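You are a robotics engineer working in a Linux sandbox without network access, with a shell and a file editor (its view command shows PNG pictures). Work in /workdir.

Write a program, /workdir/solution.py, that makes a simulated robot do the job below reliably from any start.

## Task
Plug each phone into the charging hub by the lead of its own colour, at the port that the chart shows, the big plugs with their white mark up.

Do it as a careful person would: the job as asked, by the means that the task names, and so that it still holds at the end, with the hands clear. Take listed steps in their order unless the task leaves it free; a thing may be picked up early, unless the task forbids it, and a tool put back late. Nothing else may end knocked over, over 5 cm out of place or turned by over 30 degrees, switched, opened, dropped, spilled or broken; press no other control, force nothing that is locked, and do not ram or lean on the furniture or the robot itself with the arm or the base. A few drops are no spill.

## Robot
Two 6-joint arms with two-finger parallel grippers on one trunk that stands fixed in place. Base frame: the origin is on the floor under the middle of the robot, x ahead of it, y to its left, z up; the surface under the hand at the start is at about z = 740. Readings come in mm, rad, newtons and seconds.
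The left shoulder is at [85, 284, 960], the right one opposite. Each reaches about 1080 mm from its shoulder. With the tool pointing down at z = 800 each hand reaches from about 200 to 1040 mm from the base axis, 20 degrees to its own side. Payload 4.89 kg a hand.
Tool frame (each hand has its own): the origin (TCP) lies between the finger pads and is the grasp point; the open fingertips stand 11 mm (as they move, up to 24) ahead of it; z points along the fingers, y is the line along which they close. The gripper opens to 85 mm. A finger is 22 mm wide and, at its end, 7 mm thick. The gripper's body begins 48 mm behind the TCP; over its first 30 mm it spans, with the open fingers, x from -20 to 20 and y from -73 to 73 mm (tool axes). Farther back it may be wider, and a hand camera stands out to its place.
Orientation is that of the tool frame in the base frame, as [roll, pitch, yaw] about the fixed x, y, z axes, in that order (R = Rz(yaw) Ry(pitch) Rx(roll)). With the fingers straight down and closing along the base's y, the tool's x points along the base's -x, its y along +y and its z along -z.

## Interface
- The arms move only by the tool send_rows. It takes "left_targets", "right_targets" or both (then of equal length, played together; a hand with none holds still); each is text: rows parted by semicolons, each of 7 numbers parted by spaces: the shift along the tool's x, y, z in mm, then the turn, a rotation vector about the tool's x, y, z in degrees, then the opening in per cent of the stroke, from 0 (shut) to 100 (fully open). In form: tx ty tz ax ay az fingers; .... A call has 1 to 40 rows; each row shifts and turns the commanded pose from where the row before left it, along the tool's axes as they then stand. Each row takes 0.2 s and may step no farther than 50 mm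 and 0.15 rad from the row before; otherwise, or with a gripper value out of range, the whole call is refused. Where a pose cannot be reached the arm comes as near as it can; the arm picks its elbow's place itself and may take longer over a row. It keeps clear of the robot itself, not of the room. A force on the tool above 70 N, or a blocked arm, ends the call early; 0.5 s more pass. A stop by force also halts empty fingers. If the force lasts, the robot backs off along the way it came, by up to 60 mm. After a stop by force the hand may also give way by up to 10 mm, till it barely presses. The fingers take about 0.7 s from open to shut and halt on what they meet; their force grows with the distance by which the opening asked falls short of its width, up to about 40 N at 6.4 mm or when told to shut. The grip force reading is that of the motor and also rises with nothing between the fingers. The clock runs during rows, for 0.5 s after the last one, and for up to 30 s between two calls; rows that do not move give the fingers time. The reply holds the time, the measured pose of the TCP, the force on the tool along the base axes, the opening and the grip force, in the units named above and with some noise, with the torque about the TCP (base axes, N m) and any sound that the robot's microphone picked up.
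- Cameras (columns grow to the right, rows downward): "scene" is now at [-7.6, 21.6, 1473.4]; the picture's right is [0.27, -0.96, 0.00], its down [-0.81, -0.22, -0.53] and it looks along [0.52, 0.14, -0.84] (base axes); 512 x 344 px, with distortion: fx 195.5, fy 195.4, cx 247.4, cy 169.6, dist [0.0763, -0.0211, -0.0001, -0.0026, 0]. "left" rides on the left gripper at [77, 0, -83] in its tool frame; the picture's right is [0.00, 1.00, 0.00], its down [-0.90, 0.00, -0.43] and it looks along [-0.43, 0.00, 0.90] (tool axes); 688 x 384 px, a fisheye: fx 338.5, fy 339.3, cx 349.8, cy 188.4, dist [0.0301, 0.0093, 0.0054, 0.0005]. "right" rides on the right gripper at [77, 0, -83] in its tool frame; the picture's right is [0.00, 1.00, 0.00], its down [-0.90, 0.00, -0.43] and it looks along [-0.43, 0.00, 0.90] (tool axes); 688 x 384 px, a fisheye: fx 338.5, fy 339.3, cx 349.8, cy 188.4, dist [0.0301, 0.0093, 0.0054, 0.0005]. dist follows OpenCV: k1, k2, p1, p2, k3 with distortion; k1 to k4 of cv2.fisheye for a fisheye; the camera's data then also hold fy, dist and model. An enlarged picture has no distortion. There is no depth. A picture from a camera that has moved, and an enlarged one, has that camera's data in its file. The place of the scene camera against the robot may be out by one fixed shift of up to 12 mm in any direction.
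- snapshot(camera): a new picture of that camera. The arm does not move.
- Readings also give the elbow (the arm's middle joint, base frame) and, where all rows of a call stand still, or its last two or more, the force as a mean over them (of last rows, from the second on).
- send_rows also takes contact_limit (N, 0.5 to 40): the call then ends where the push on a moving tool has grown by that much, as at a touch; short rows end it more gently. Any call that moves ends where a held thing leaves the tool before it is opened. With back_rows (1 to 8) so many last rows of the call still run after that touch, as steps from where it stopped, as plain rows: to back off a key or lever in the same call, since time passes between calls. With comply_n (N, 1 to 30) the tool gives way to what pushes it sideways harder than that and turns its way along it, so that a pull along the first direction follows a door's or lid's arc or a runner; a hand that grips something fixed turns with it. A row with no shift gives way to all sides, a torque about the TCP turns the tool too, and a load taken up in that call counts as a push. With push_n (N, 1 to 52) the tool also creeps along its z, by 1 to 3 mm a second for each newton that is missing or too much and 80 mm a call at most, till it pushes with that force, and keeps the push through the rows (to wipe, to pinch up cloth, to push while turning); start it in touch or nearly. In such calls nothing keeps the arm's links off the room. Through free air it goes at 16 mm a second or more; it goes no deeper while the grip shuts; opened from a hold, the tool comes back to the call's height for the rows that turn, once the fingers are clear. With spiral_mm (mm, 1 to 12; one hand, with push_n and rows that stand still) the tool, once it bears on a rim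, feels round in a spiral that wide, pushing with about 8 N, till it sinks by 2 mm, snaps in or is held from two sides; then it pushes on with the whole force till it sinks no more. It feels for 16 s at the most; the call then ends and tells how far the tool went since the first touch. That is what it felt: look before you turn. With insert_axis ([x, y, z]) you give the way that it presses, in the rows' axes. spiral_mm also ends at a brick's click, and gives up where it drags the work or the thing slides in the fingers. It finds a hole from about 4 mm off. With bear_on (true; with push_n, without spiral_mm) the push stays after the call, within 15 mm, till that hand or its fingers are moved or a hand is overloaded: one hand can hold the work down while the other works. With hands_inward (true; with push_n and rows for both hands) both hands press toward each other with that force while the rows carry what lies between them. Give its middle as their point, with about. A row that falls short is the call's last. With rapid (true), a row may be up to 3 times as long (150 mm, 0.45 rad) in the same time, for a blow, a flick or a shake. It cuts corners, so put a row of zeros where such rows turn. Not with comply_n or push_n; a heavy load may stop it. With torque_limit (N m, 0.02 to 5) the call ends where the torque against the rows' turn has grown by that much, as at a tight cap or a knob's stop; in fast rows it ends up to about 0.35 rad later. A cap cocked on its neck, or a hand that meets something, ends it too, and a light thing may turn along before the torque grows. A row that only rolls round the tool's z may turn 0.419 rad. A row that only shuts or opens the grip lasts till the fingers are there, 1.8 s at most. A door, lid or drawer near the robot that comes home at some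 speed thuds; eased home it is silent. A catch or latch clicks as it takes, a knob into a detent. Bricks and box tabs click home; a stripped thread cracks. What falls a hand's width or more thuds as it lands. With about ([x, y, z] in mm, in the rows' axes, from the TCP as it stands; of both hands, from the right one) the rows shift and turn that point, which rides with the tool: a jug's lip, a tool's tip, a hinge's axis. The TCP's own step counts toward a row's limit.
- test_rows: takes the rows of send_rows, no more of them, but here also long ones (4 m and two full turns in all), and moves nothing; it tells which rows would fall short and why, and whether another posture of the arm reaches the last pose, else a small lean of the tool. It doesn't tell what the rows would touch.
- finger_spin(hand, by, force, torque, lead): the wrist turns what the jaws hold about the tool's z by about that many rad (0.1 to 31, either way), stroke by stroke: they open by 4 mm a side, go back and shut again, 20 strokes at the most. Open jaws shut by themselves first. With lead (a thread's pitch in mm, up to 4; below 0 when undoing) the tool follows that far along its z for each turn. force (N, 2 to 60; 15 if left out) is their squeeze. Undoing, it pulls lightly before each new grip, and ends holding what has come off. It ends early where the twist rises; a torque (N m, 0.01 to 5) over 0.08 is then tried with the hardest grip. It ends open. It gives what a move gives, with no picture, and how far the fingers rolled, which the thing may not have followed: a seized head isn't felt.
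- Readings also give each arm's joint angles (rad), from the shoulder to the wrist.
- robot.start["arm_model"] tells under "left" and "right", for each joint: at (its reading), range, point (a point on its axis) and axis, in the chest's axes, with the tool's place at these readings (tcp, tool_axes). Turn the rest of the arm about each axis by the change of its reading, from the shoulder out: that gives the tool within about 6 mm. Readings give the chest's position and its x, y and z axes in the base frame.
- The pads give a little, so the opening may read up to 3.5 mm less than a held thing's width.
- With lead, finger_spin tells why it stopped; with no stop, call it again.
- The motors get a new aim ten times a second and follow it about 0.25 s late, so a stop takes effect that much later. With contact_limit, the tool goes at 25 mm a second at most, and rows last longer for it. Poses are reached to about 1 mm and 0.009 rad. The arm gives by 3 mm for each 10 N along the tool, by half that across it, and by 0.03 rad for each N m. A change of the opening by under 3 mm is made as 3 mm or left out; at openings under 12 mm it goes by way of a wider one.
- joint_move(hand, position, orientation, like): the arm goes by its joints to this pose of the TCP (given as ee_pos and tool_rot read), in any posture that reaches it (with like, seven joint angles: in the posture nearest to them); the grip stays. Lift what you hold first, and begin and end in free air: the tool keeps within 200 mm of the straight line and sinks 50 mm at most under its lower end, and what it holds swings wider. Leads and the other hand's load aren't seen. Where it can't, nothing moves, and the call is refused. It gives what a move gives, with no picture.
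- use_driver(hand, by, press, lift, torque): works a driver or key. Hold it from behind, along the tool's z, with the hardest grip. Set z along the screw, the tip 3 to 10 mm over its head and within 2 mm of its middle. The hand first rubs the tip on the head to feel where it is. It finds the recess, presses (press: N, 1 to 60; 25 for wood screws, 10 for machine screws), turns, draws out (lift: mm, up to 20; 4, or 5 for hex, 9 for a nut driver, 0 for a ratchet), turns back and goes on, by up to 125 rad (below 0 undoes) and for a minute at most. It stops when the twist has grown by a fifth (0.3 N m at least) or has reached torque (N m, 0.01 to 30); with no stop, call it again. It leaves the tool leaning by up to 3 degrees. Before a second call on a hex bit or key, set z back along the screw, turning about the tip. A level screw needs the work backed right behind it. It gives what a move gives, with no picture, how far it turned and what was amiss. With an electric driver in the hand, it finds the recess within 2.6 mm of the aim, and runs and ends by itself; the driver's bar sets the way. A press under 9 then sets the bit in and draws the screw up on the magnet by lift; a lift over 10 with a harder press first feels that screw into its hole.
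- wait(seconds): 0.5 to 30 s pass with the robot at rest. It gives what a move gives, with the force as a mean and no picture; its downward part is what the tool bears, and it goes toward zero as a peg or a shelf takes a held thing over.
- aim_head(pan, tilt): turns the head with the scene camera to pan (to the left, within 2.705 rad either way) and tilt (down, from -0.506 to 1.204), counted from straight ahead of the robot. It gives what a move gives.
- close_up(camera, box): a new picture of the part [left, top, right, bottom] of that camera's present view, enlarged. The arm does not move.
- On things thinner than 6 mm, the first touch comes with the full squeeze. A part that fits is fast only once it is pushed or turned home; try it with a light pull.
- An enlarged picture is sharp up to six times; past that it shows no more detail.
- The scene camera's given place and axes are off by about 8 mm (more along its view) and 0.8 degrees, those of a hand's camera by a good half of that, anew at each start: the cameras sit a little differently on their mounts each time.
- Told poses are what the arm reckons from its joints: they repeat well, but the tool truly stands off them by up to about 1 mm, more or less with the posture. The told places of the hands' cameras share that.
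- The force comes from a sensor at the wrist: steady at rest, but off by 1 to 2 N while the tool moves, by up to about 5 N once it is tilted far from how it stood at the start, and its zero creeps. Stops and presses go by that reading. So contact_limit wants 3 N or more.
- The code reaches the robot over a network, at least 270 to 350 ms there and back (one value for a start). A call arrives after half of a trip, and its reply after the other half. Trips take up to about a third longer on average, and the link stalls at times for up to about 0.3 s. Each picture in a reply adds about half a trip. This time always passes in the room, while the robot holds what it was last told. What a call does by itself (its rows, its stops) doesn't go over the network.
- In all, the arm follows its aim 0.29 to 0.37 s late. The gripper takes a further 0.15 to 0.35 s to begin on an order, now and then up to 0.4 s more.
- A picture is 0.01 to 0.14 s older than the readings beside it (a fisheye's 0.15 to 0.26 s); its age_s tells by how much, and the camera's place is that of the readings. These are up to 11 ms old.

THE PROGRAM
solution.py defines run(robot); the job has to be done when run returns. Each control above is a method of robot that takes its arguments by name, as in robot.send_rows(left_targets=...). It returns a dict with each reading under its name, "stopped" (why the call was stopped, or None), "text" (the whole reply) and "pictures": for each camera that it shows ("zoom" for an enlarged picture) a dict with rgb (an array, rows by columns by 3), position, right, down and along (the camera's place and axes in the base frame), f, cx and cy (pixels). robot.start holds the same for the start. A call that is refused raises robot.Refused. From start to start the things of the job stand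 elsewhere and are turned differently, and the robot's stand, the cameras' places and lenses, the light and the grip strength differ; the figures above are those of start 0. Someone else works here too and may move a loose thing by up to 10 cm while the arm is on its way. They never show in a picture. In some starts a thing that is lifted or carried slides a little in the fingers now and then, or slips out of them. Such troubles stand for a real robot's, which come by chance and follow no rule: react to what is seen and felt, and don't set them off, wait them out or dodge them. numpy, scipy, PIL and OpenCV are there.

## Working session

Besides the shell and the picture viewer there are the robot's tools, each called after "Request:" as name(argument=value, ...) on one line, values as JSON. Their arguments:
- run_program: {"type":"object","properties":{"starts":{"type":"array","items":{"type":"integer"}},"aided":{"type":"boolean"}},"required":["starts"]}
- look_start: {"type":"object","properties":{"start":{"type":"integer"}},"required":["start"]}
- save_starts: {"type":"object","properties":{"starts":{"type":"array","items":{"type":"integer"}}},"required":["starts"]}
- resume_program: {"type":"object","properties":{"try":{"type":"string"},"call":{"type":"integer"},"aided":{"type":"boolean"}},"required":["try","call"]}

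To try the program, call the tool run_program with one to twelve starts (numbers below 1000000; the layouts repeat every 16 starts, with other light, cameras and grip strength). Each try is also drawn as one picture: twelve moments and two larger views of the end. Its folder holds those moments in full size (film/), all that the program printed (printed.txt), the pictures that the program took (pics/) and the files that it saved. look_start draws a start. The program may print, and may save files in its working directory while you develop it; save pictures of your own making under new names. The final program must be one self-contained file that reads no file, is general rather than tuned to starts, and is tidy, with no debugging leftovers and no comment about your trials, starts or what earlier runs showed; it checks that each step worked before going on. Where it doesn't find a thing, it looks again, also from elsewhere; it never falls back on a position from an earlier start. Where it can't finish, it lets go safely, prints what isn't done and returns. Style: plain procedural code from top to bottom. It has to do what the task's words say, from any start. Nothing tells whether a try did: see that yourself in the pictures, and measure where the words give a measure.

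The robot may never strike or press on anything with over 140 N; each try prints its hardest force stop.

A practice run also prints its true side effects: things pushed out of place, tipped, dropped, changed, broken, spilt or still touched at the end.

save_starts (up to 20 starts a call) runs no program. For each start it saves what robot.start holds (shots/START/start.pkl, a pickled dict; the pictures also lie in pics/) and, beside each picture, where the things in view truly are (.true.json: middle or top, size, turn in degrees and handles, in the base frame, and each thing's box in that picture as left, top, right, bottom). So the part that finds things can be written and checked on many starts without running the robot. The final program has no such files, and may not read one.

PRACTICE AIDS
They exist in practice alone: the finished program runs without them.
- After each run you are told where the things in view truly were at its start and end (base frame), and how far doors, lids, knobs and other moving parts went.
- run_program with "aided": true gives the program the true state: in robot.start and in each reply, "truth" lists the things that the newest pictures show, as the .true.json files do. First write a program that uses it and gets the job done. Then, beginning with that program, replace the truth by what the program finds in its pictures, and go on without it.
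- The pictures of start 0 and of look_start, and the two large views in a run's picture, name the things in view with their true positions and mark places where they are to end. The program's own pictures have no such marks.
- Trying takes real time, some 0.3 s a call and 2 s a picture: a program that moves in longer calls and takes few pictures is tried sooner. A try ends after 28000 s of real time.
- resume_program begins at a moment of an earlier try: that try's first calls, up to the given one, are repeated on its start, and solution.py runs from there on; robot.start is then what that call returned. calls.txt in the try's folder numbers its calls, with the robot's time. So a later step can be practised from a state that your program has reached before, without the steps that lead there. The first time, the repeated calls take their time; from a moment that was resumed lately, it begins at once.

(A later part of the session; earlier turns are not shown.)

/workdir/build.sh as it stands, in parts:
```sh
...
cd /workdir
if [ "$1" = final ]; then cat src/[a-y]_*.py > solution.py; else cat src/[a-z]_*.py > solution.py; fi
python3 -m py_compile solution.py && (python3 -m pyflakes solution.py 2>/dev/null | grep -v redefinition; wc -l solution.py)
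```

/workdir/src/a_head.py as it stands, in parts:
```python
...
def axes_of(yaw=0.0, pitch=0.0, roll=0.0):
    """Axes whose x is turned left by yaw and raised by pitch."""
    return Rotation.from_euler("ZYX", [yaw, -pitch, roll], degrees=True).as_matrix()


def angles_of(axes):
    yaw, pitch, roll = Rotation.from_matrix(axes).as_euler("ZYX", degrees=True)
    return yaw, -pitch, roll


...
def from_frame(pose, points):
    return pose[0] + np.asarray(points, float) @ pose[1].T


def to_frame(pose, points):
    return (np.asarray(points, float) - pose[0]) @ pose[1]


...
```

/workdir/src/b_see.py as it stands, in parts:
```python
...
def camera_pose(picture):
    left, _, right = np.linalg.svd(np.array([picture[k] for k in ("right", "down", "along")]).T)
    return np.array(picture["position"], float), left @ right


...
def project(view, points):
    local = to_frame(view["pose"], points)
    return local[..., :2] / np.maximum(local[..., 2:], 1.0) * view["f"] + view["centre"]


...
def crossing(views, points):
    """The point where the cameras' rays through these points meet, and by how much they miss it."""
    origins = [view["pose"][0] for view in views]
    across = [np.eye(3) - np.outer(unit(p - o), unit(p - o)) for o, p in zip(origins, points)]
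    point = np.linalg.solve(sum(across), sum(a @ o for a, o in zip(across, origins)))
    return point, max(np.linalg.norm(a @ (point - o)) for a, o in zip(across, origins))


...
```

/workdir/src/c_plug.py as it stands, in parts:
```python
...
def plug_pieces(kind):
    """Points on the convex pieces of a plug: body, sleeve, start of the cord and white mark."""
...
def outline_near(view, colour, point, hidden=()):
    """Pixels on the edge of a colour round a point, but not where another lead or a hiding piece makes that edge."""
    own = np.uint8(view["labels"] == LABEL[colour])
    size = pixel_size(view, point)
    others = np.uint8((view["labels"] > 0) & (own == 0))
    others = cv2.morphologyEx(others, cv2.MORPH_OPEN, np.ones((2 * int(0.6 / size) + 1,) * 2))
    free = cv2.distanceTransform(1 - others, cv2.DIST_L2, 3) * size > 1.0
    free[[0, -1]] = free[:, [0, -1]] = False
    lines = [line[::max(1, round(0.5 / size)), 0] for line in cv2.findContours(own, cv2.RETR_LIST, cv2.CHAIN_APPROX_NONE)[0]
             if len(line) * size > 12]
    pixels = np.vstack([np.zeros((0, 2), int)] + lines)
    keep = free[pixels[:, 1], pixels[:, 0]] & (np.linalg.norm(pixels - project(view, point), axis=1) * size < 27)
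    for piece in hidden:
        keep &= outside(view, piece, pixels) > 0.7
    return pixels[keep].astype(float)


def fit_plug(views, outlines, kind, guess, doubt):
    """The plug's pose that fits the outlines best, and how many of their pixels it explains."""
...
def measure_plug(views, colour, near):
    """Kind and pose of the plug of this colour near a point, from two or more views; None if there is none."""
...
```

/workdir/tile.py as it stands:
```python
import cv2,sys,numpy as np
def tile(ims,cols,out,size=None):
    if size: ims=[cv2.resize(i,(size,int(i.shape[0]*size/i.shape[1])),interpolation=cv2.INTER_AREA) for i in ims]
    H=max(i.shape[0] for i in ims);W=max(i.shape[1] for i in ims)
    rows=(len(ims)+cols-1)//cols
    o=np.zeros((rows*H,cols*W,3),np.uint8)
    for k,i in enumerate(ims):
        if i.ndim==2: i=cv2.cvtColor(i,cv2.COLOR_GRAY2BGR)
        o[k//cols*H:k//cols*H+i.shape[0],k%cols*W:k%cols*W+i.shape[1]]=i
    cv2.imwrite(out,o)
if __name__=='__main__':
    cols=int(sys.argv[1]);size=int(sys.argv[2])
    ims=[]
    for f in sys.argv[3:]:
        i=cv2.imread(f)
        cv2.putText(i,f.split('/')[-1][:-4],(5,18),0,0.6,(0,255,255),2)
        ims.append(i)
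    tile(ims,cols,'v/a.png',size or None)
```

```bash
cd /workdir; grep -v " pic " runs/008_start1/dev.txt | cut -c1-210 | head -120; python3 tile.py 3 600 runs/008_start1/map_*.png
```

```text
  28.7 calibrated left [-3.78, 4.62, -5.37, 0.6, 0.63, -0.16] [580.  -50.8 740.3] 0.22
  53.8 calibrated right [5.77, 0.43, 1.83, -0.09, 0.19, -0.51] [580.2 -49.4 742.1] 0.49
  78.1 survey 0 red.b[-57 128 -10] red.s[-73  39 -10] ora.b[-77  -7 -20] ora.s[-112  -90  -20] yel.s[-125 -377    0] yel.b[-125 -288    0] blu.s[-138  202   10] blu.b[-151  291   10] pur.b[ -72 -148    0] pur.s
  78.1 >> plug_in (right (yellow big))
  88.0    measure_socket (right (yellow big)) -> <[ -0.6 -35.   31.2] [ 0.5 -0.   0. ]>
  94.1    inspect (right yellow) -> (big <[-130.5 -289.1    2.4] [0.4 0.5 1.7]> {..})
  98.7    measure_held (yellow big) -> <[-129.6 -288.3    3.8] [0.7 0.6 1.4]>
 101.2        mv r [-132.  -288.1   34.6] err [-0.1  0.2  0.1] F [-0.3  0.3  0.3] w 23.7 5  
 103.6        mv r [-131.5 -288.3   22.5] err [ 0.3 -0.   2. ] F [-0.3  0.2  0.7] w 23.7 3.5 stopped in row 6 (right hand): the force on the tool changed by as much as  
 108.0        mv r [-131.8 -288.4   23.7] err  F [-0.8  0.4  0.2] w 16.6 None  
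 108.0    grip (right (yellow big)) -> <[-2.  0. 20.] [ 0. -0.  0.]>
 123.9        mv r [-38.  -34.8  51.2] err [0.5 0.2 0. ] F [-0.2  0.1  0.3] w 16.6 7  
 123.9    carry (right) -> None
 123.9    measure_held (yellow big) -> <[-36.7 -33.9  31.3] [ 1.2 -0.2 -0.1]>
 123.9    held_pose (right (yellow big)) -> <[-1.3  0.9 19.9] [ 0.  -0.3  0. ]>
 126.3        mv r [-26.8 -36.3  51.1] err [ 0.1 -0.4  0.1] F [-1.   0.1 -0.1] w 16.6 None  
 129.3        mv r [-17.1 -35.8  51.5] err [-8.2  0.1  0.5] F [ 4.4  0.5 -1.4] w 16.6 18 stopped in row 11 (right hand): the force on the tool changed by as much as 
 131.5        mv r [-16.  -35.9  51.5] err [-7.1 -0.   0.5] F [1.2 0.2 0. ] w 16.6 12 stopped in row 7 (right hand): the force on the tool changed by as much as  ['heard: snap']
 131.5    push_home (right (yellow big)) -> True
 132.9        mv r [-15.9 -35.9  51.5] err [0.1 0.  0. ] F [ 2.2 -0.4  0. ] w 16.6 None  
 138.5    plug_in (right (yellow big)) -> True
 141.5 survey 1 red.b[-55 127 -10] red.s[-74  39 -10] ora.b[-77  -7 -20] ora.s[-111  -91  -20] yel.s[-122 -329  -70] blu.s[-137  202   10] blu.b[-151  291   10] pur.b[ -72 -148    0] pur.s[ -77 -238    0]
 141.5 >> plug_in (right (yellow small))
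 152.0    measure_socket (right (yellow small)) -> <[  1.2 151.1  30.8] [ 0.5 -0.   0. ]>
 159.1    inspect (right yellow) -> (small <[-125.7 -333.2   -2.5] [-74.5  -1.3  39.8]> {..})
 159.1    plug_in (right (yellow small)) -> False
 165.5 survey 2 red.b[-55 127 -10] red.s[-74  39 -10] ora.b[-77  -7 -20] ora.s[-112  -90  -20] yel.s[-122 -330  -70] blu.s[-138  203   10] blu.b[-153  291   10] pur.b[ -73 -148    0] pur.s[ -76 -238    0]
 165.5 >> plug_in (right (purple small))
 176.0    measure_socket (right (purple small)) -> <[  -2.4 -329.4   30.4] [ 0.5 -0.   0. ]>
 181.6    inspect (right purple) -> (small <[ -80.  -240.7    2.1] [-3.4  0.4 -0.5]> {..})
 186.5    measure_held (purple small) -> <[ -78.9 -240.1    2.3] [-3.4  0.7 -0.4]>
 189.0        mv r [ -81.9 -239.9   32.9] err [-0.3 -0.1 -0.1] F [-1.   0.6  0.1] w 20.4 5  
 191.2        mv r [ -82.  -240.1   22.6] err [-0.5 -0.3  3.6] F [-0.2  0.1  0.6] w 20.4 3.5 stopped in row 6 (right hand): the force on the tool changed by as much as  
 195.6        mv r [ -81.8 -240.    23.5] err  F [-0.5  0.4  0. ] w 12.9 None  
 195.6    grip (right (purple small)) -> <[-2.7  0.  21.3] [ 0. -0.  0.]>
 204.7        mv r [ -38.  -329.6   51.3] err [-0.3 -0.2 -0.4] F [-0.4  0.   0.2] w 12.9 7  
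 204.7    carry (right) -> None
 204.7    measure_held (purple small) -> <[ -35.2 -328.6   29.9] [ 0.7 -0.2  0.3]>
 204.7    held_pose (right (purple small)) -> <[-2.8  1.  21.5] [ 0.  -0.2  0. ]>
 207.1        mv r [ -26.5 -330.2   51.4] err [ 0.3  0.1 -0.4] F [-0.7  0.2  0. ] w 12.9 None  
 210.5        mv r [ -17.  -330.3   51.8] err [-5.8  0.  -0. ] F [-2.   0.   0.6] w 12.9 18 stopped in row 12 (right hand): the force on the tool changed by as much as ['heard: snap']
 210.5    push_home (right (purple small)) -> True
 211.9        mv r [ -16.7 -330.3   52. ] err [0.3 0.  0.2] F [-1.   0.3  0.5] w 12.9 None  
 217.5    plug_in (right (purple small)) -> True
 221.1 survey 3 red.b[-55 127 -10] red.s[-74  39 -10] ora.b[-78  -7 -20] ora.s[-111  -91  -20] yel.s[-124 -337  -80] blu.s[-138  202   10] blu.b[-151  291   10] pur.b[ -68 -150    0]
 221.1 >> plug_in (right (purple big))
 231.2    measure_socket (right (purple big)) -> <[ -0.4 -71.2  30.5] [ 0.5 -0.   0. ]>
 236.9    inspect (right purple) -> (big <[ -71.9 -150.5    2.3] [4.2 0.2 0.6]> {..})
 241.6    measure_held (purple big) -> <[ -71.3 -150.     2.8] [4.2 0.6 0.5]>
 244.1        mv r [ -73.3 -150.1   33.7] err [0.1 0.  0.1] F [-0.6  0.1  0.3] w 24.4 5  
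 246.3        mv r [ -73.2 -150.1   22.3] err [0.2 0.  2.7] F [-0.3  0.2  1.1] w 24.4 3.5 stopped in row 6 (right hand): the force on the tool changed by as much as  
 250.8        mv r [ -73.4 -149.9   23.6] err  F [-0.3  0.4  0.4] w 17.0 None  
 250.8    grip (right (purple big)) -> <[-2.  -0.  20.8] [ 0. -0.  0.]>
 259.3        mv r [-37.7 -70.8  51.5] err [0.6 0.4 0.2] F [-0.5  0.6  0.5] w 16.6 7  
 259.3    carry (right) -> None
 259.3    measure_held (purple big) -> <[-36.1 -69.7  31. ] [ 1.  0. -0.]>
 259.3    held_pose (right (purple big)) -> <[-1.7  1.1 20.6] [0.  0.2 0. ]>
 261.7        mv r [-26.8 -72.8  50.6] err [ 0.3 -0.6 -0.4] F [-1.1  0.1 -0.2] w 16.6 None  
 265.0        mv r [-16.  -72.1  51.6] err [-6.9  0.1  0.6] F [ 2.2  0.4 -1.1] w 16.6 18 stopped in row 13 (right hand): the force on the tool changed by as much as ['heard: snap']
 265.0    push_home (right (purple big)) -> True
 266.4        mv r [-15.8 -72.1  51.8] err [0.2 0.  0.2] F [ 2.   0.1 -0.5] w 16.6 None  
 271.8    plug_in (right (purple big)) -> True
 274.8 survey 4 red.b[-56 128 -10] red.s[-73  39 -10] ora.b[-79  -6 -20] ora.s[-112  -90  -20] yel.s[-115 -309  -70] blu.s[-138  203   10] blu.b[-151  292   10]
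 274.8 >> plug_in (right (orange small))
 284.3    measure_socket (right (orange small)) -> <[  -2.  -239.3   30.9] [ 0.5 -0.   0. ]>
 290.1    inspect (right orange) -> (small <[-112.5  -91.9    1.4] [-21.7   0.2  -0.5]> {..})
 295.1    measure_held (orange small) -> <[-111.7  -91.6    1.7] [-21.7   1.5  -0.5]>
 297.6        mv r [-114.1  -90.8   32.3] err [ 0.1 -0.1 -0. ] F [-0.5 -0.1  0.1] w 19.6 5  
 299.8        mv r [-114.2  -90.6   22.8] err [-0.1  0.1  4.5] F [-0.7 -0.5  0.9] w 19.6 3.5 stopped in row 6 (right hand): the force on the tool changed by as much as  
 304.3        mv r [-114.   -90.6   23.9] err  F [-0.4 -0.5  0.4] w 12.9 None  
 304.3    grip (right (orange small)) -> <[-2.4 -0.  22.3] [ 0. -0.  0.]>
 316.0        mv r [ -36.8 -239.3   52.7] err [ 0.2  0.  -0.5] F [-0.4  0.   0.2] w 12.9 7  
 316.0    carry (right) -> None
 316.0    measure_held (orange small) -> <[ -34.3 -238.3   30.5] [ 1.1  0.6 -0.1]>
 316.0    held_pose (right (orange small)) -> <[-2.6  1.1 22.3] [0.  0.7 0. ]>
 318.4        mv r [ -25.8 -239.7   52.7] err [ 0.   0.7 -0.5] F [-1.2  0.1 -0.2] w 12.9 None  
 321.8        mv r [ -15.4 -239.9   52.3] err [-5.2  0.4 -0.9] F [-15.8  -2.3   3.5] w 12.9 18  ['heard: snap']
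 321.8    push_home (right (orange small)) -> True
 323.3        mv r [ -15.5 -239.8   52.3] err [-0.1  0.1  0. ] F [-2.3 -2.3  2.3] w 12.9 None  
 328.9    plug_in (right (orange small)) -> True
 332.3 survey 5 red.b[-57 128 -10] red.s[-73  39 -10] ora.b[-67 -10  30] yel.s[-118 -299  -60] blu.s[-138  203   10] blu.b[-151  292   10]
 332.3 >> plug_in (right (orange big))
 341.6    measure_socket (right (orange big)) -> <[-0.   1.  30.8] [ 0.5 -0.   0. ]>
 347.4    inspect (right orange) -> (big <[-69.2 -11.2   5. ] [31.9 -0.1 -0. ]> {..})
 352.5    measure_held (orange big) -> <[-69.3 -10.1   4.4] [32.  -0.3 -0. ]>
 355.1        mv r [-71.  -11.   35.3] err [-0.1  0.1  0.1] F [-0.8  0.1  0.7] w 23.7 5  
 357.5        mv r [-71.1 -11.1  22.6] err [-0.2  0.   1.4] F [-0.5 -0.2  0.5] w 23.7 3.5 stopped in row 6 (right hand): the force on the tool changed by as much as  
 361.7        mv r [-71.  -11.   23.8] err  F [0.  0.6 0.4] w 16.6 None  
 361.7    grip (right (orange big)) -> <[-2.  -0.  19.4] [ 0. -0.  0.]>
 368.2        mv r [-37.7   1.1  49.6] err [ 0.3  0.1 -0.6] F [-0.6 -0.1 -0.1] w 16.6 7  
 368.2    carry (right) -> None
 368.2    measure_held (orange big) -> <[-35.9   2.4  30. ] [1.5 0.2 0. ]>
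 368.2    held_pose (right (orange big)) -> <[-1.9  1.3 19.7] [0.  0.2 0. ]>
 370.7        mv r [-26.9  -0.4  49.8] err [-0.1 -0.1 -0.7] F [-1.   0.1 -0.1] w 16.6 None  
 373.9        mv r [-17.7   0.   51.1] err [-8.9  0.2  0.6] F [1.1 0.1 3.2] w 16.6 18 stopped in row 12 (right hand): the force on the tool changed by as much as 
 375.8        mv r [-17.8   0.   51. ] err [-9.   0.2  0.5] F [-1.  -0.4  3.3] w 16.6 12 stopped in row 5 (right hand): the force on the tool changed by as much as  
 377.4        mv r [-17.7   0.   51. ] err [-8.9  0.2  0.5] F [-1.3  0.1  3.4] w 16.6 10 stopped in row 4 (right hand): the force on the tool changed by as much as  
 380.2        mv r [-35.6  -0.   50. ] err [ 0.2  0.3 -0.5] F [-0.5  0.2  0.2] w 16.6 None  
 380.2    push_home (right (orange big)) -> False
 380.2    measure_held (orange big) -> <[-34.    0.9  30.3] [ 1.4  0.5 -0. ]>
 380.2    held_pose (right (orange big)) -> <[-1.8  1.  19.7] [0.  0.8 0. ]>
 382.7        mv r [-26.3   0.1  50.6] err [0.2 0.  0.1] F [-0.6  0.3 -0.2] w 16.6 None  
 385.6        mv r [-19.1   0.1  51.3] err [-10.6  -0.    0.8] F [-1.9  0.   2.5] w 16.6 18 stopped in row 11 (right hand): the force on the tool changed by as much as 
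 387.6        mv r [-19.1   0.1  51.3] err [-10.6  -0.    0.8] F [-1.9  0.1  2.6] w 16.6 12 stopped in row 6 (right hand): the force on the tool changed by as much as  
 389.3        mv r [-19.1   0.1  51.3] err [-10.6  -0.    0.8] F [-2.3  0.   2.6] w 16.6 10 stopped in row 5 (right hand): the force on the tool changed by as much as  
 392.0        mv r [-34.7  -0.2  50.5] err [ 0.8 -0.3 -0. ] F [-0.5  0.   0.1] w 16.6 None  
 392.0    push_home (right (orange big)) -> False
 393.4        mv r [-34.7  -0.2  50.5] err [0. 0. 0.] F [-0.5 -0.2  0.1] w 16.6 None  
 399.0    plug_in (right (orange big)) -> False
 402.0 survey 6 red.b[-55 127 -10] red.s[-73  39 -10] ora.b[-26  -1  40] yel.s[-118 -301  -60] blu.s[-138  203   10] blu.b[-151  291   10]
 402.0 >> plug_in (left (red big))
 417.0    measure_socket (left (red big)) -> <[ 0.1 35.2 28.7] [ 0.5 -0.   0. ]>
 422.6    inspect (left red) -> (big <[-55.1 124.8   1. ] [-11.5   0.1  -0.1]> {..})
 427.4    measure_held (red big) -> <[-55.3 124.4   1.2] [-11.5   0.1  -0. ]>
 429.9        mv l [-57.5 124.9  31.7] err [-0.2  0.  -0.2] F [-0.4  0.2 -0.1] w 24.1 5  
 432.1        mv l [-57.3 124.7  21.7] err [-0.  -0.2  3.8] F [-0.3  0.2  1. ] w 24.1 3.5 stopped in row 6 (left hand): the force on the tool changed by as much as w 
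 436.3        mv l [-57.2 124.7  22.9] err  F [-0.4  0.5  0. ] w 16.6 None  
 436.3    grip (left (red big)) -> <[-1.8  0.  21.8] [ 0. -0.  0.]>
 445.2        mv l [-37.9  35.5  50.2] err [-0.2  0.3 -0.2] F [-0.7  0.8  0. ] w 16.6 7  
 445.2    carry (left) -> None
```

View /workdir/v/a.png

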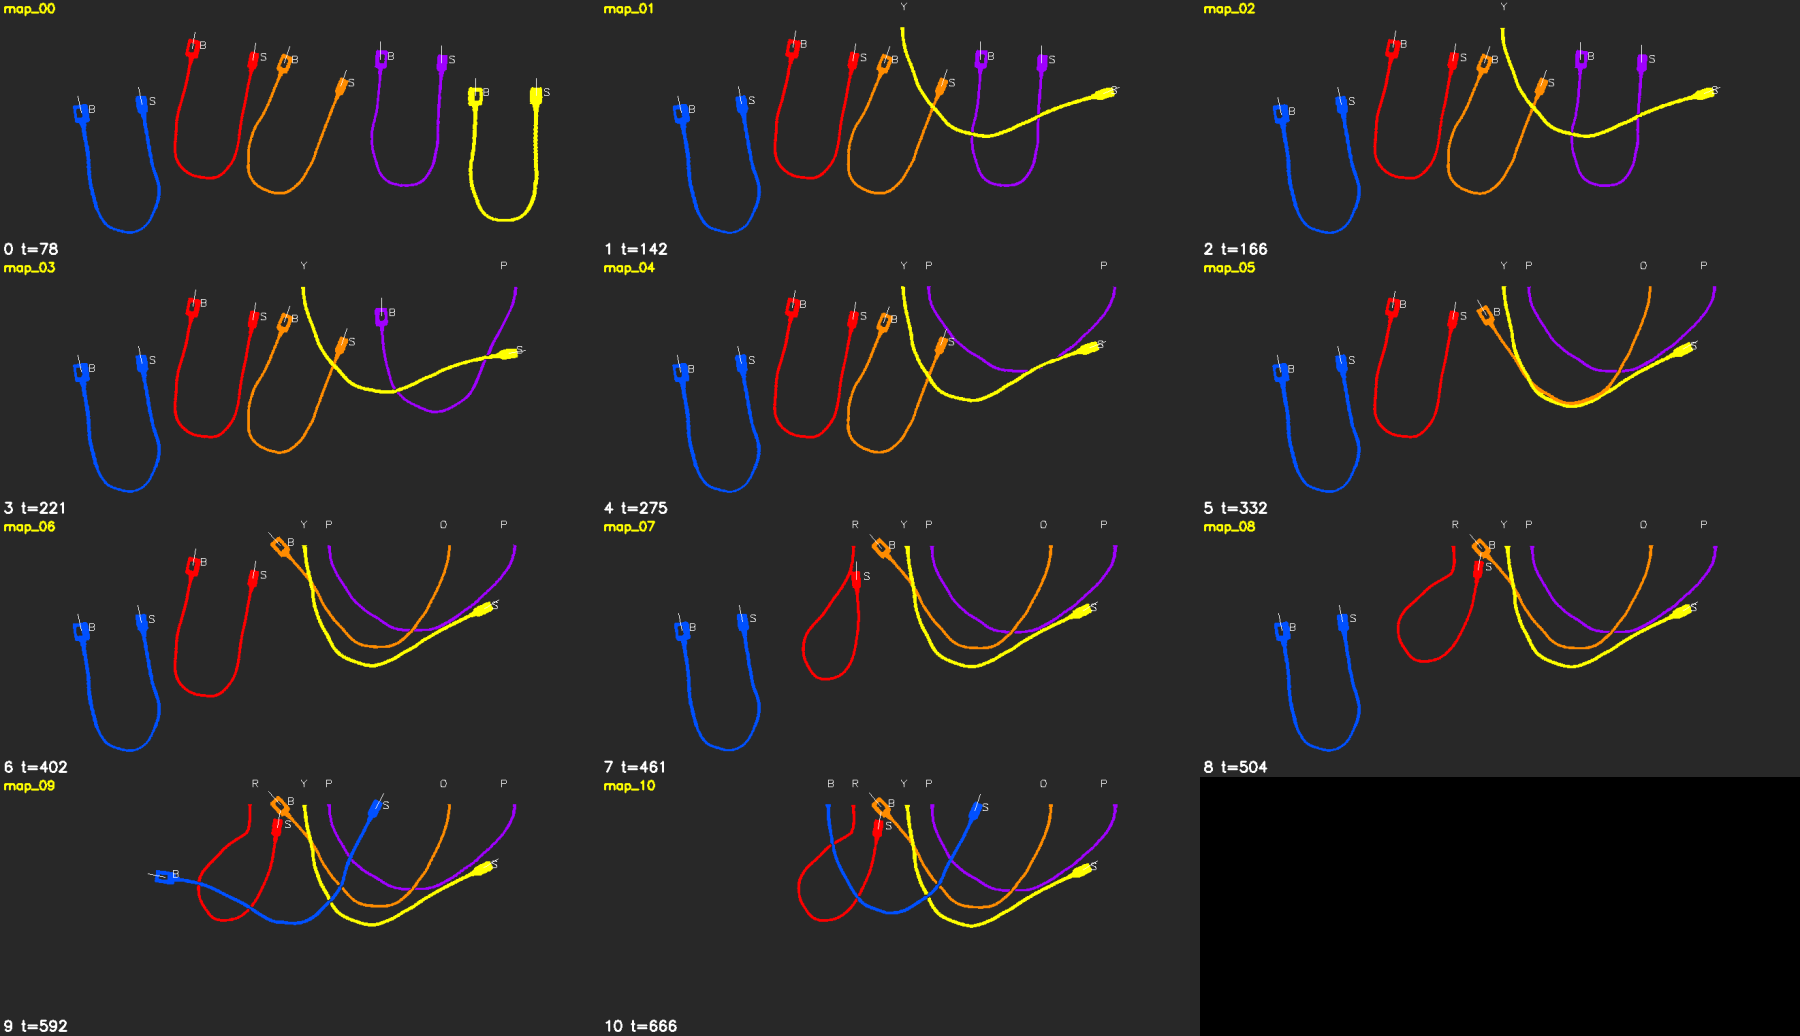

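```bash
cd /workdir && grep -v " pic " runs/008_start1/dev.txt | cut -c1-150 | sed -n '121,200p' | grep -v "stopped in row 6\| 5  $"; grep -n -B3 "inspect" runs/008_start1/dev.txt | grep -E "pic|inspect" | cut -c1-60 | tr '\n' ' ' | sed 's/  */ /g'
```

```text
 445.2    measure_held (red big) -> <[-36.   34.9  28.6] [ 0.3 -0.5  0.1]>
 445.2    held_pose (left (red big)) -> <[-1.9 -0.7 21.6] [ 0.  -0.5  0. ]>
 447.6        mv l [-26.9  36.5  49.8] err [ 0.   0.6 -0.5] F [-1.1  0.2  0. ] w 16.6 None  
 451.2        mv l [-14.1  35.7  50.4] err [-5.2 -0.2  0.1] F [-14.4  -0.7   3.6] w 16.6 18  ['heard: snap']
 451.2    push_home (left (red big)) -> True
 452.8        mv l [-14.1  35.7  50.4] err [0. 0. 0.] F [-0.8 -0.1 -0.3] w 16.6 None  
 458.4    plug_in (left (red big)) -> True
 461.4 survey 7 red.s[-75  34   0] ora.b[-29  -3  40] yel.s[-121 -299  -60] blu.s[-138  201   10] blu.b[-150  290   10]
 461.4 >> plug_in (left (red small))
 471.8    measure_socket (left (red small)) -> <[  2.5 239.   28.1] [-0. -0.  0.]>
 477.7    inspect (left red) -> (small <[-73.9  33.5   0.2] [4.9 0.6 3.3]> {..})
 482.5    measure_held (red small) -> <[-73.4  33.5   0.3] [4.9 0.2 3.2]>
 486.9        mv l [-75.6  32.9  25.6] err [ 0.6 -0.3  8.6] F [-0.2  0.2  2.6] w 20.0 3.5 stopped in row 5 (left hand): the force on the tool changed 
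 491.1        mv l [-76.2  32.9  26.9] err  F [-0.2  1.   2.7] w 12.9 None  
 491.1    grip (left (red small)) -> <[-2.4  0.  26.7] [ 0. -0.  0.]>
 494.4        mv l [-74.8  33.3  74.7] err [ -40.4 -206.4   19.9] F [ 1.4  0.2 -3.7] w 12.9 7 stopped in row 4 (left hand): the force on the tool chan
 494.4    carry (left) -> stopped in row 4 (left hand): the force on the tool changed by as much as was asked; the commanded pose now lies on the row'
 495.8        mv l [-74.   33.8  74.3] err [ 0.7  0.5 -0.4] F [ 0.2 -0.1 -2.9] w 12.9 None  
 501.2    plug_in (left (red small)) -> False
 504.2 survey 8 red.s[-61   2 -10] ora.b[-29  -3  40] yel.s[-121 -299  -60] blu.s[-138  201   10] blu.b[-150  290   10]
 504.2 >> plug_in (right (blue small))
 519.5    measure_socket (right (blue small)) -> <[  -0.8 -149.2   30.7] [ 0.5 -0.   0. ]>
 526.4    inspect (right blue) -> (small <[-137.4  202.8    2.6] [8.8 0.1 1.3]> {..})
 531.2    measure_held (blue small) -> <[-136.7  203.6    2.8] [8.8 0.6 1.2]>
 540.2        mv r [-139.1  203.2   23.8] err  F [-0.6  0.2 -0.4] w 12.9 None  
 540.2    grip (right (blue small)) -> <[-2.4  0.  21. ] [ 0. -0.  0.]>
 560.0        mv r [ -36.6 -148.8   51.3] err [-0.8  0.4 -0.4] F [-0.5 -0.2  0. ] w 12.9 7  
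 560.0    carry (right) -> None
 560.0    measure_held (blue small) -> <[ -34.2 -148.1   30.3] [ 0.6  0.1 -0.2]>
 560.0    held_pose (right (blue small)) -> <[-2.4  0.8 21. ] [0.  0.1 0. ]>
 562.4        mv r [ -25.  -149.4   51.2] err [-0.3  0.5 -0.5] F [-0.7  0.2 -0.3] w 12.9 None  
 565.0        mv r [ -19.7 -149.8   52.1] err [-10.6   0.1   0.4] F [ 2.1 -0.2  1.8] w 12.9 18 stopped in row 9 (right hand): the force on the tool ch
 568.7        mv r [ -19.8 -149.9   52. ] err [-10.7  -0.    0.3] F [-2.7 -0.9  2.1] w 12.9 10 stopped in row 5 (right hand): the force on the tool ch
 571.1        mv r [ -33.4 -149.9   51.2] err [ 0.3  0.1 -0.5] F [-0.5 -0.1 -0.4] w 12.9 None  
 571.1    push_home (right (blue small)) -> False
 571.1    measure_held (blue small) -> <[ -31.4 -148.7   30.2] [0.6 0.  0.1]>
 571.1    held_pose (right (blue small)) -> <[-2.1  1.1 21. ] [0.  0.2 0. ]>
 573.6        mv r [ -24.  -150.4   51. ] err [ 0.4 -0.2 -0.7] F [-0.6  0.2 -0.2] w 12.9 None  
 576.3        mv r [ -18.7 -149.9   51.9] err [-9.9  0.3  0.2] F [-1.9  0.1  2.6] w 12.9 18 stopped in row 10 (right hand): the force on the tool chan
 578.2        mv r [ -18.7 -149.9   51.9] err [-9.9  0.3  0.2] F [-1.9  0.   2.1] w 12.9 12 stopped in row 5 (right hand): the force on the tool chang
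 579.9        mv r [ -18.7 -149.9   51.9] err [-9.9  0.3  0.2] F [-2.1  0.1  2. ] w 12.9 10 stopped in row 4 (right hand): the force on the tool chang
 582.3        mv r [ -32.3 -150.5   51.3] err [ 1.1 -0.2 -0.4] F [-0.2  0.4 -0.4] w 12.9 None  
 582.3    push_home (right (blue small)) -> False
 583.7        mv r [ -32.3 -150.5   51.3] err [0. 0. 0.] F [-0.4  0.5 -0.4] w 12.9 None  
 589.3    plug_in (right (blue small)) -> False
 592.3 survey 9 red.s[-59   3 -10] ora.b[-26  -1  40] yel.s[-118 -300  -60] blu.b[-132  168   80] blu.s[ -31 -141  -30]
 592.3 >> plug_in (left (blue big))
 607.0    measure_socket (left (blue big)) -> <[ 0.7 71.  28.5] [ 0.5 -0.   0. ]>
 612.6    inspect (left blue) -> (big <[-130.4  166.5    0.9] [81.6 -4.7  0.2]> {..})
 619.2    measure_held (blue big) -> <[-130.5  166.9    1.9] [81.6 -3.2  0.2]>
 628.1        mv l [-130.2  167.    23.6] err  F [-0.7  0.2  0. ] w 16.6 None  
 628.1    grip (left (blue big)) -> <[-1.7  0.  21.7] [ 0. -0.  0.]>
 638.6        mv l [-36.9  70.2  49.2] err [ 0.  -0.8 -1. ] F [-1.1 -0.4  0.7] w 17.0 7  
 638.6    carry (left) -> None
 638.6    measure_held (blue big) -> <[-35.   69.5  28. ] [ 0.8  0.5 -0.2]>
 638.6    held_pose (left (blue big)) -> <[-2.  -0.6 21.3] [0.  0.7 0. ]>
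 641.0        mv l [-26.2  71.3  49.5] err [-0.2 -0.3 -0.2] F [-0.8  0.1 -0.2] w 17.0 None  
 644.4        mv l [-16.3  71.3  50. ] err [-8.3 -0.4  0.3] F [ 1.8 -0.2  2.2] w 17.0 18 stopped in row 13 (left hand): the force on the tool changed 
 646.3        mv l [-16.2  71.3  50.1] err [-8.2 -0.4  0.4] F [-2.2  0.3  0.1] w 16.6 12 stopped in row 5 (left hand): the force on the tool changed b
 648.0        mv l [-16.2  71.3  50. ] err [-8.2 -0.4  0.3] F [-2.3  0.2  2.1] w 16.6 10 stopped in row 4 (left hand): the force on the tool changed b
 650.8        mv l [-34.6  71.8  49.3] err [ 0.4  0.1 -0.4] F [-0.6  0.  -0.4] w 16.6 None  
 650.8    push_home (left (blue big)) -> False
 650.8    measure_held (blue big) -> <[-32.8  70.8  28.1] [ 0.9  0.1 -0. ]>
 650.8    held_pose (left (blue big)) -> <[-2.1 -0.9 21.2] [0.  0.9 0. ]>
 653.2        mv l [-26.   71.1  49.3] err [ 0.  -0.9 -0.4] F [-1.1  0.1 -0.2] w 16.6 None  
 656.5        mv l [-14.8  71.1  50.1] err [-6.8 -0.9  0.4] F [0.  0.7 2. ] w 16.6 18 stopped in row 12 (left hand): the force on the tool changed by 
 656.5    push_home (left (blue big)) -> True
 657.9        mv l [-14.8  71.1  50.1] err [0. 0. 0.] F [ 2.8 -0.2  0.4] w 16.6 None  
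 663.5    plug_in (left (blue big)) -> True
 666.5 survey 10 red.s[-61   2 -10] ora.b[-28  -2  40] yel.s[-121 -299  -60] blu.s[ -34 -140  -20]
28- 91.3 pic 22 29- 94.1 pic 23 30: 94.1 inspect (right yellow) -> (big <[-130.5 -289.1 56- 156.3 pic 31 57- 159.1 pic 32 58: 159.1 inspect (right yellow) -> (small <[-125.7 -333. 68- 178.9 pic 38 69- 181.6 pic 39 70: 181.6 inspect (right purple) -> (small <[ -80. -240. 95- 234.1 pic 47 96- 236.9 pic 48 97: 236.9 inspect (right purple) -> (big <[ -71.9 -150.5 122- 287.4 pic 56 123- 290.1 pic 57 124: 290.1 inspect (right orange) -> (small <[-112.5 -91 149- 344.5 pic 65 150- 347.4 pic 66 151: 347.4 inspect (right orange) -> (big <[-69.2 -11.2 188- 419.9 pic 75 189- 422.6 pic 76 190: 422.6 inspect (left red) -> (big <[-55.1 124.8 1. 215- 475.0 pic 84 216- 477.7 pic 85 217: 477.7 inspect (left red) -> (small <[-73.9 33.5 0 236- 523.7 pic 92 237- 526.4 pic 93 238: 526.4 inspect (right blue) -> (small <[-137.4 202.8 275- 609.9 pic 102 276- 612.6 pic 103 277: 612.6 inspect (left blue) -> (big <[-130.4 166.5 
```

```bash
cd /workdir && cat > pics.py <<'E'
import sys,glob,cv2,pickle,numpy as np
from tile import tile
def files(run): return sorted(glob.glob('runs/%s/pics/*_zoom.png'%run),key=lambda f:int(f.split('/')[-1].split('_')[0]))
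def load(run):
    G={};exec(''.join(open(f).read() for f in sorted(glob.glob('src/[a-y]_*.py'))),G)
    D=pickle.load(open('runs/%s/dev.pkl'%run,'rb'));F=files(run)
    def view(i):
        d=D['views'][i];rgb=cv2.imread(F[i])[...,::-1];A=d['told'][1]
        v=G['view_of']({'rgb':rgb,'position':d['told'][0],'right':A[:,0],'down':A[:,1],'along':A[:,2],'f':d['f'],'cx':d['centre'][0],'cy':d['centre'][1]},np.zeros(6))
        v['pose']=d['pose'];v['tool']=d['tool'];v['width']=d['width'];return v
    return G,D,view
if __name__=='__main__':
    run=sys.argv[1];F=files(run);ims=[]
    for a in sys.argv[4:]:
        i=cv2.imread(F[int(a)]);cv2.putText(i,a,(5,30),0,1.1,(0,255,255),2);ims.append(i)
    tile(ims,int(sys.argv[2]),'v/a.png',int(sys.argv[3]))
E
python3 pics.py 008_start1 4 400 31 32 65 66 84 85 86 88
```

```text
(no output)
```

View /workdir/v/a.png

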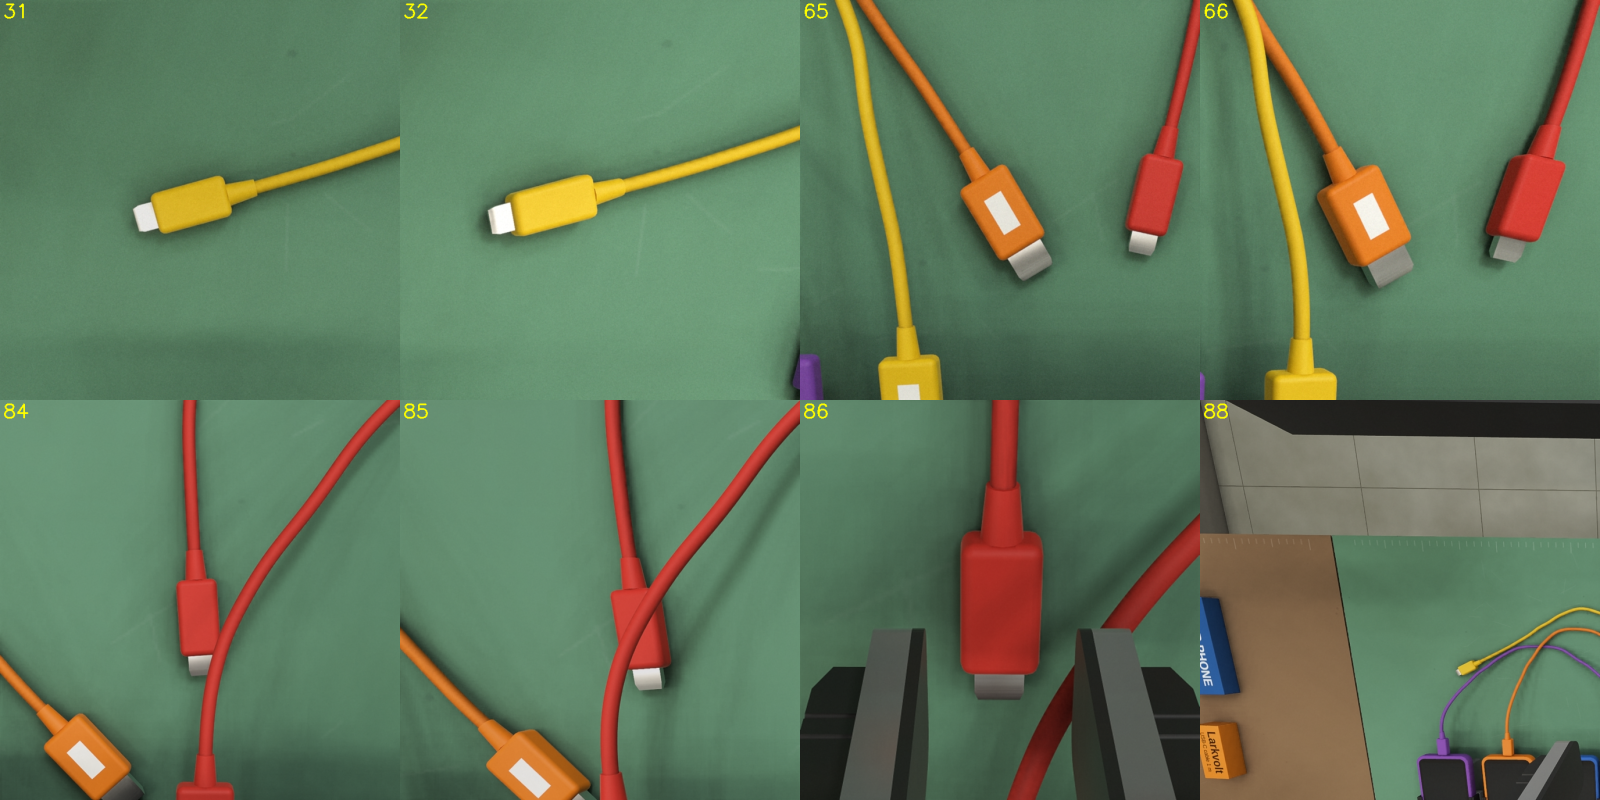

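```bash
cd /workdir && python3 - <<'E'
s=open('src/c_plug.py').read()
s=s.replace('''    return pixels[keep].astype(float)
''','''    return sharpened(view, own, pixels[keep], max(3.5, 0.5 / size))


def sharpened(view, mask, pixels, reach):
    """Pixels on the edge of a mask, moved across it to where the colour changes most."""
    smooth = cv2.GaussianBlur(np.float32(mask), (0, 0), 2.5)
    normals = np.stack([slope[pixels[:, 1], pixels[:, 0]] for slope in np.gradient(smooth)[::-1]], axis=1)
    normals /= np.linalg.norm(normals, axis=1, keepdims=True) + 1e-9
    steps = np.linspace(-reach, reach, 15)
    x, y = np.moveaxis(pixels[:, None] + steps[:, None] * normals[:, None], -1, 0)
    colours = np.stack([map_coordinates(channel, [y, x], order=1) for channel in np.moveaxis(view["rgb"], -1, 0)], axis=-1)
    change = (np.diff(colours, axis=1) ** 2).sum(axis=-1) ** 2 + 1e-12
    return pixels + (change @ (steps[1:] + steps[:-1]) / 2 / change.sum(axis=1))[:, None] * normals
''')
open('src/c_plug.py','w').write(s)
E
cat > t5.py <<'E'
from pics import *
G,D,view=load('008_start1');globals().update({k:v for k,v in G.items() if not k.startswith('__')})
np.set_printoptions(precision=2,suppress=True,linewidth=170)
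row=D['row']
for i,c,p in ((22,'yellow',(-130,-289)),(31,'yellow',(-125,-333)),(38,'purple',(-80,-240)),(47,'purple',(-72,-150)),(56,'orange',(-112,-92)),(65,'orange',(-69,-11)),(75,'red',(-55,125)),(84,'red',(-74,33)),(92,'blue',(-137,203)),(102,'blue',(-130,166))):
    V=[view(i),view(i+1),view(i+2)]
    k,q=measure_plug(V[:2],c,from_frame(row,[*p,3]))
    s='%s %s %s %s'%(c,k,to_frame(row,q[0]),np.array(angles_of(q[1])))
    if i!=31:
        O=[outline_near(v,c,q[0]) for v in V]
        P=[fit_plug([v],[o],k,q,[20]*6)[0] for v,o in zip(V,O)]
        for a,b in ((0,1),(0,2),(1,2)):
            x,m=crossing([V[a],V[b]],[P[a][0],P[b][0]]);s+='  | z %.2f miss %.2f'%(to_frame(row,x)[2],m)
        q3,e=fit_plug(V,O,k,q,[20]*6);s+=' || %.2f  %.2f'%(to_frame(row,q3[0])[2],e/sum(map(len,O)))
        s+=' single z '+str(np.array([to_frame(row,x[0])[2] for x in P]))
    print(s)
E
python3 t5.py
```

```text
yellow big [-130.4  -289.11    2.51] [0.48 0.41 0.16]  | z 2.47 miss 0.48  | z 3.48 miss 0.37  | z 3.33 miss 0.75 || 2.44  0.57 single z [3.4  3.74 4.22]
yellow small [-125.62 -333.27   -3.08] [-74.46  -2.55  38.61]
purple small [ -79.99 -240.68    2.1 ] [-3.45  0.34  0.28]  | z 2.20 miss 0.44  | z 2.57 miss 0.34  | z 2.61 miss 0.60 || 2.02  0.51 single z [2.53 3.23 3.47]
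purple big [ -71.88 -150.53    2.37] [4.11 0.4  0.22]  | z 2.30 miss 0.24  | z 3.06 miss 0.23  | z 2.78 miss 0.45 || 2.25  0.61 single z [3.32 3.68 3.64]
orange small [-112.46  -91.93    1.38] [-21.68  -0.12  -0.36]  | z 2.21 miss 0.58  | z 2.61 miss 0.29  | z 2.79 miss 0.75 || 1.53  0.52 single z [2.96 3.12 3.65]
orange big [-69.23 -11.13   5.  ] [31.95 -0.15 -0.13]  | z 3.70 miss 0.64  | z 2.90 miss 0.45  | z 3.92 miss 0.31 || 3.30  0.59 single z [3.7  4.09 3.98]
red big [-54.99 124.78   0.93] [-11.44   0.12   0.34]  | z 1.01 miss 0.19  | z 1.40 miss 0.18  | z 0.41 miss 0.08 || 0.64  0.78 single z [1.12 1.16 1.31]
red small [-73.75  33.5    0.04] [4.81 0.28 1.17]  | z 2.90 miss 1.61  | z -5.29 miss 0.60  | z 0.32 miss 0.18 || 0.20  0.54 single z [34.89  0.37  1.16]
blue small [-137.33  202.74    2.61] [8.73 0.12 0.77]  | z 2.40 miss 0.41  | z 2.85 miss 0.37  | z 2.73 miss 0.57 || 2.35  0.56 single z [3.17 2.97 3.72]
blue big [-130.38  166.55    0.86] [81.63 -3.31 -0.15]  | z 0.72 miss 0.12  | z 2.85 miss 0.02  | z 1.67 miss 0.07 || 1.69  0.80 single z [2.21 1.17 2.14]
```

```bash
cd /workdir && cat > t6.py <<'E'
from pics import *
G,D,view=load('008_start1');globals().update({k:v for k,v in G.items() if not k.startswith('__')})
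np.set_printoptions(precision=2,suppress=True,linewidth=170)
row=D['row']
def draw(v,kind,pose,pts=None):
    im=np.clip(v['rgb'][...,::-1]*255,0,255).astype(np.uint8).copy()
    for p in plug_pieces(kind)[:4 if kind=='big' else 3]:
        cv2.polylines(im,[cv2.convexHull(np.int32(project(v,from_frame(pose,p))*8))],True,(255,255,255),1,cv2.LINE_AA,3)
    if pts is not None:
        for p in pts: cv2.circle(im,(int(p[0]),int(p[1])),1,(0,0,255),-1)
    return im[200:500,150:550]
V=[view(31),view(32)];c='yellow'
k,q=measure_plug(V,c,from_frame(row,[-125,-333,3]))
O=[outline_near(v,c,q[0]) for v in V]
q0=(from_frame(row,[-125.6,-333,3]),axes_of(-74))
P=[fit_plug([v],[o],k,q0,[20]*6) for v,o in zip(V,O)]
for p,e in P: print(to_frame(row,p[0]),np.array(angles_of(p[1])),e,len(O[0]))
print(crossing(V,[p[0][0] for p in P]),[v['told'][0] for v in V],[v['tool'][0] for v in V])
tile([cv2.resize(i,None,fx=2,fy=2) for i in [draw(v,k,q,o) for v,o in zip(V,O)]+[draw(v,k,p[0],o) for v,o,p in zip(V,O,P)]],2,'v/a.png')
E
python3 t6.py; cat runs/008_start1/calls.txt | sed -n '75,86p' | cut -c1-200
```

```text
[-125.32 -333.11    3.52] [-74.17  -0.64  -0.14] 154.41594384338418 156
[-126.52 -333.53    4.79] [-75.41  11.49   2.59] 184.38540139835695 156
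(array([ 457.18, -383.53,  745.95]), np.float64(0.614791308101078)) [array([ 460.3, -378.5,  945.8]), array([ 460.6, -479.3,  931.2])] [array([ 514.8, -378.5,  845.8]), array([ 515.1, -479.5,  831.4])]
75 152.3 s close_up
76 156.3 s send_rows
77 156.6 s close_up
78 159.1 s send_rows
79 159.3 s close_up
80 161.5 s send_rows
81 165.5 s send_rows
82 165.8 s close_up
83 166.4 s close_up
84 167.0 s close_up
85 173.4 s send_rows
86 173.7 s close_up
```

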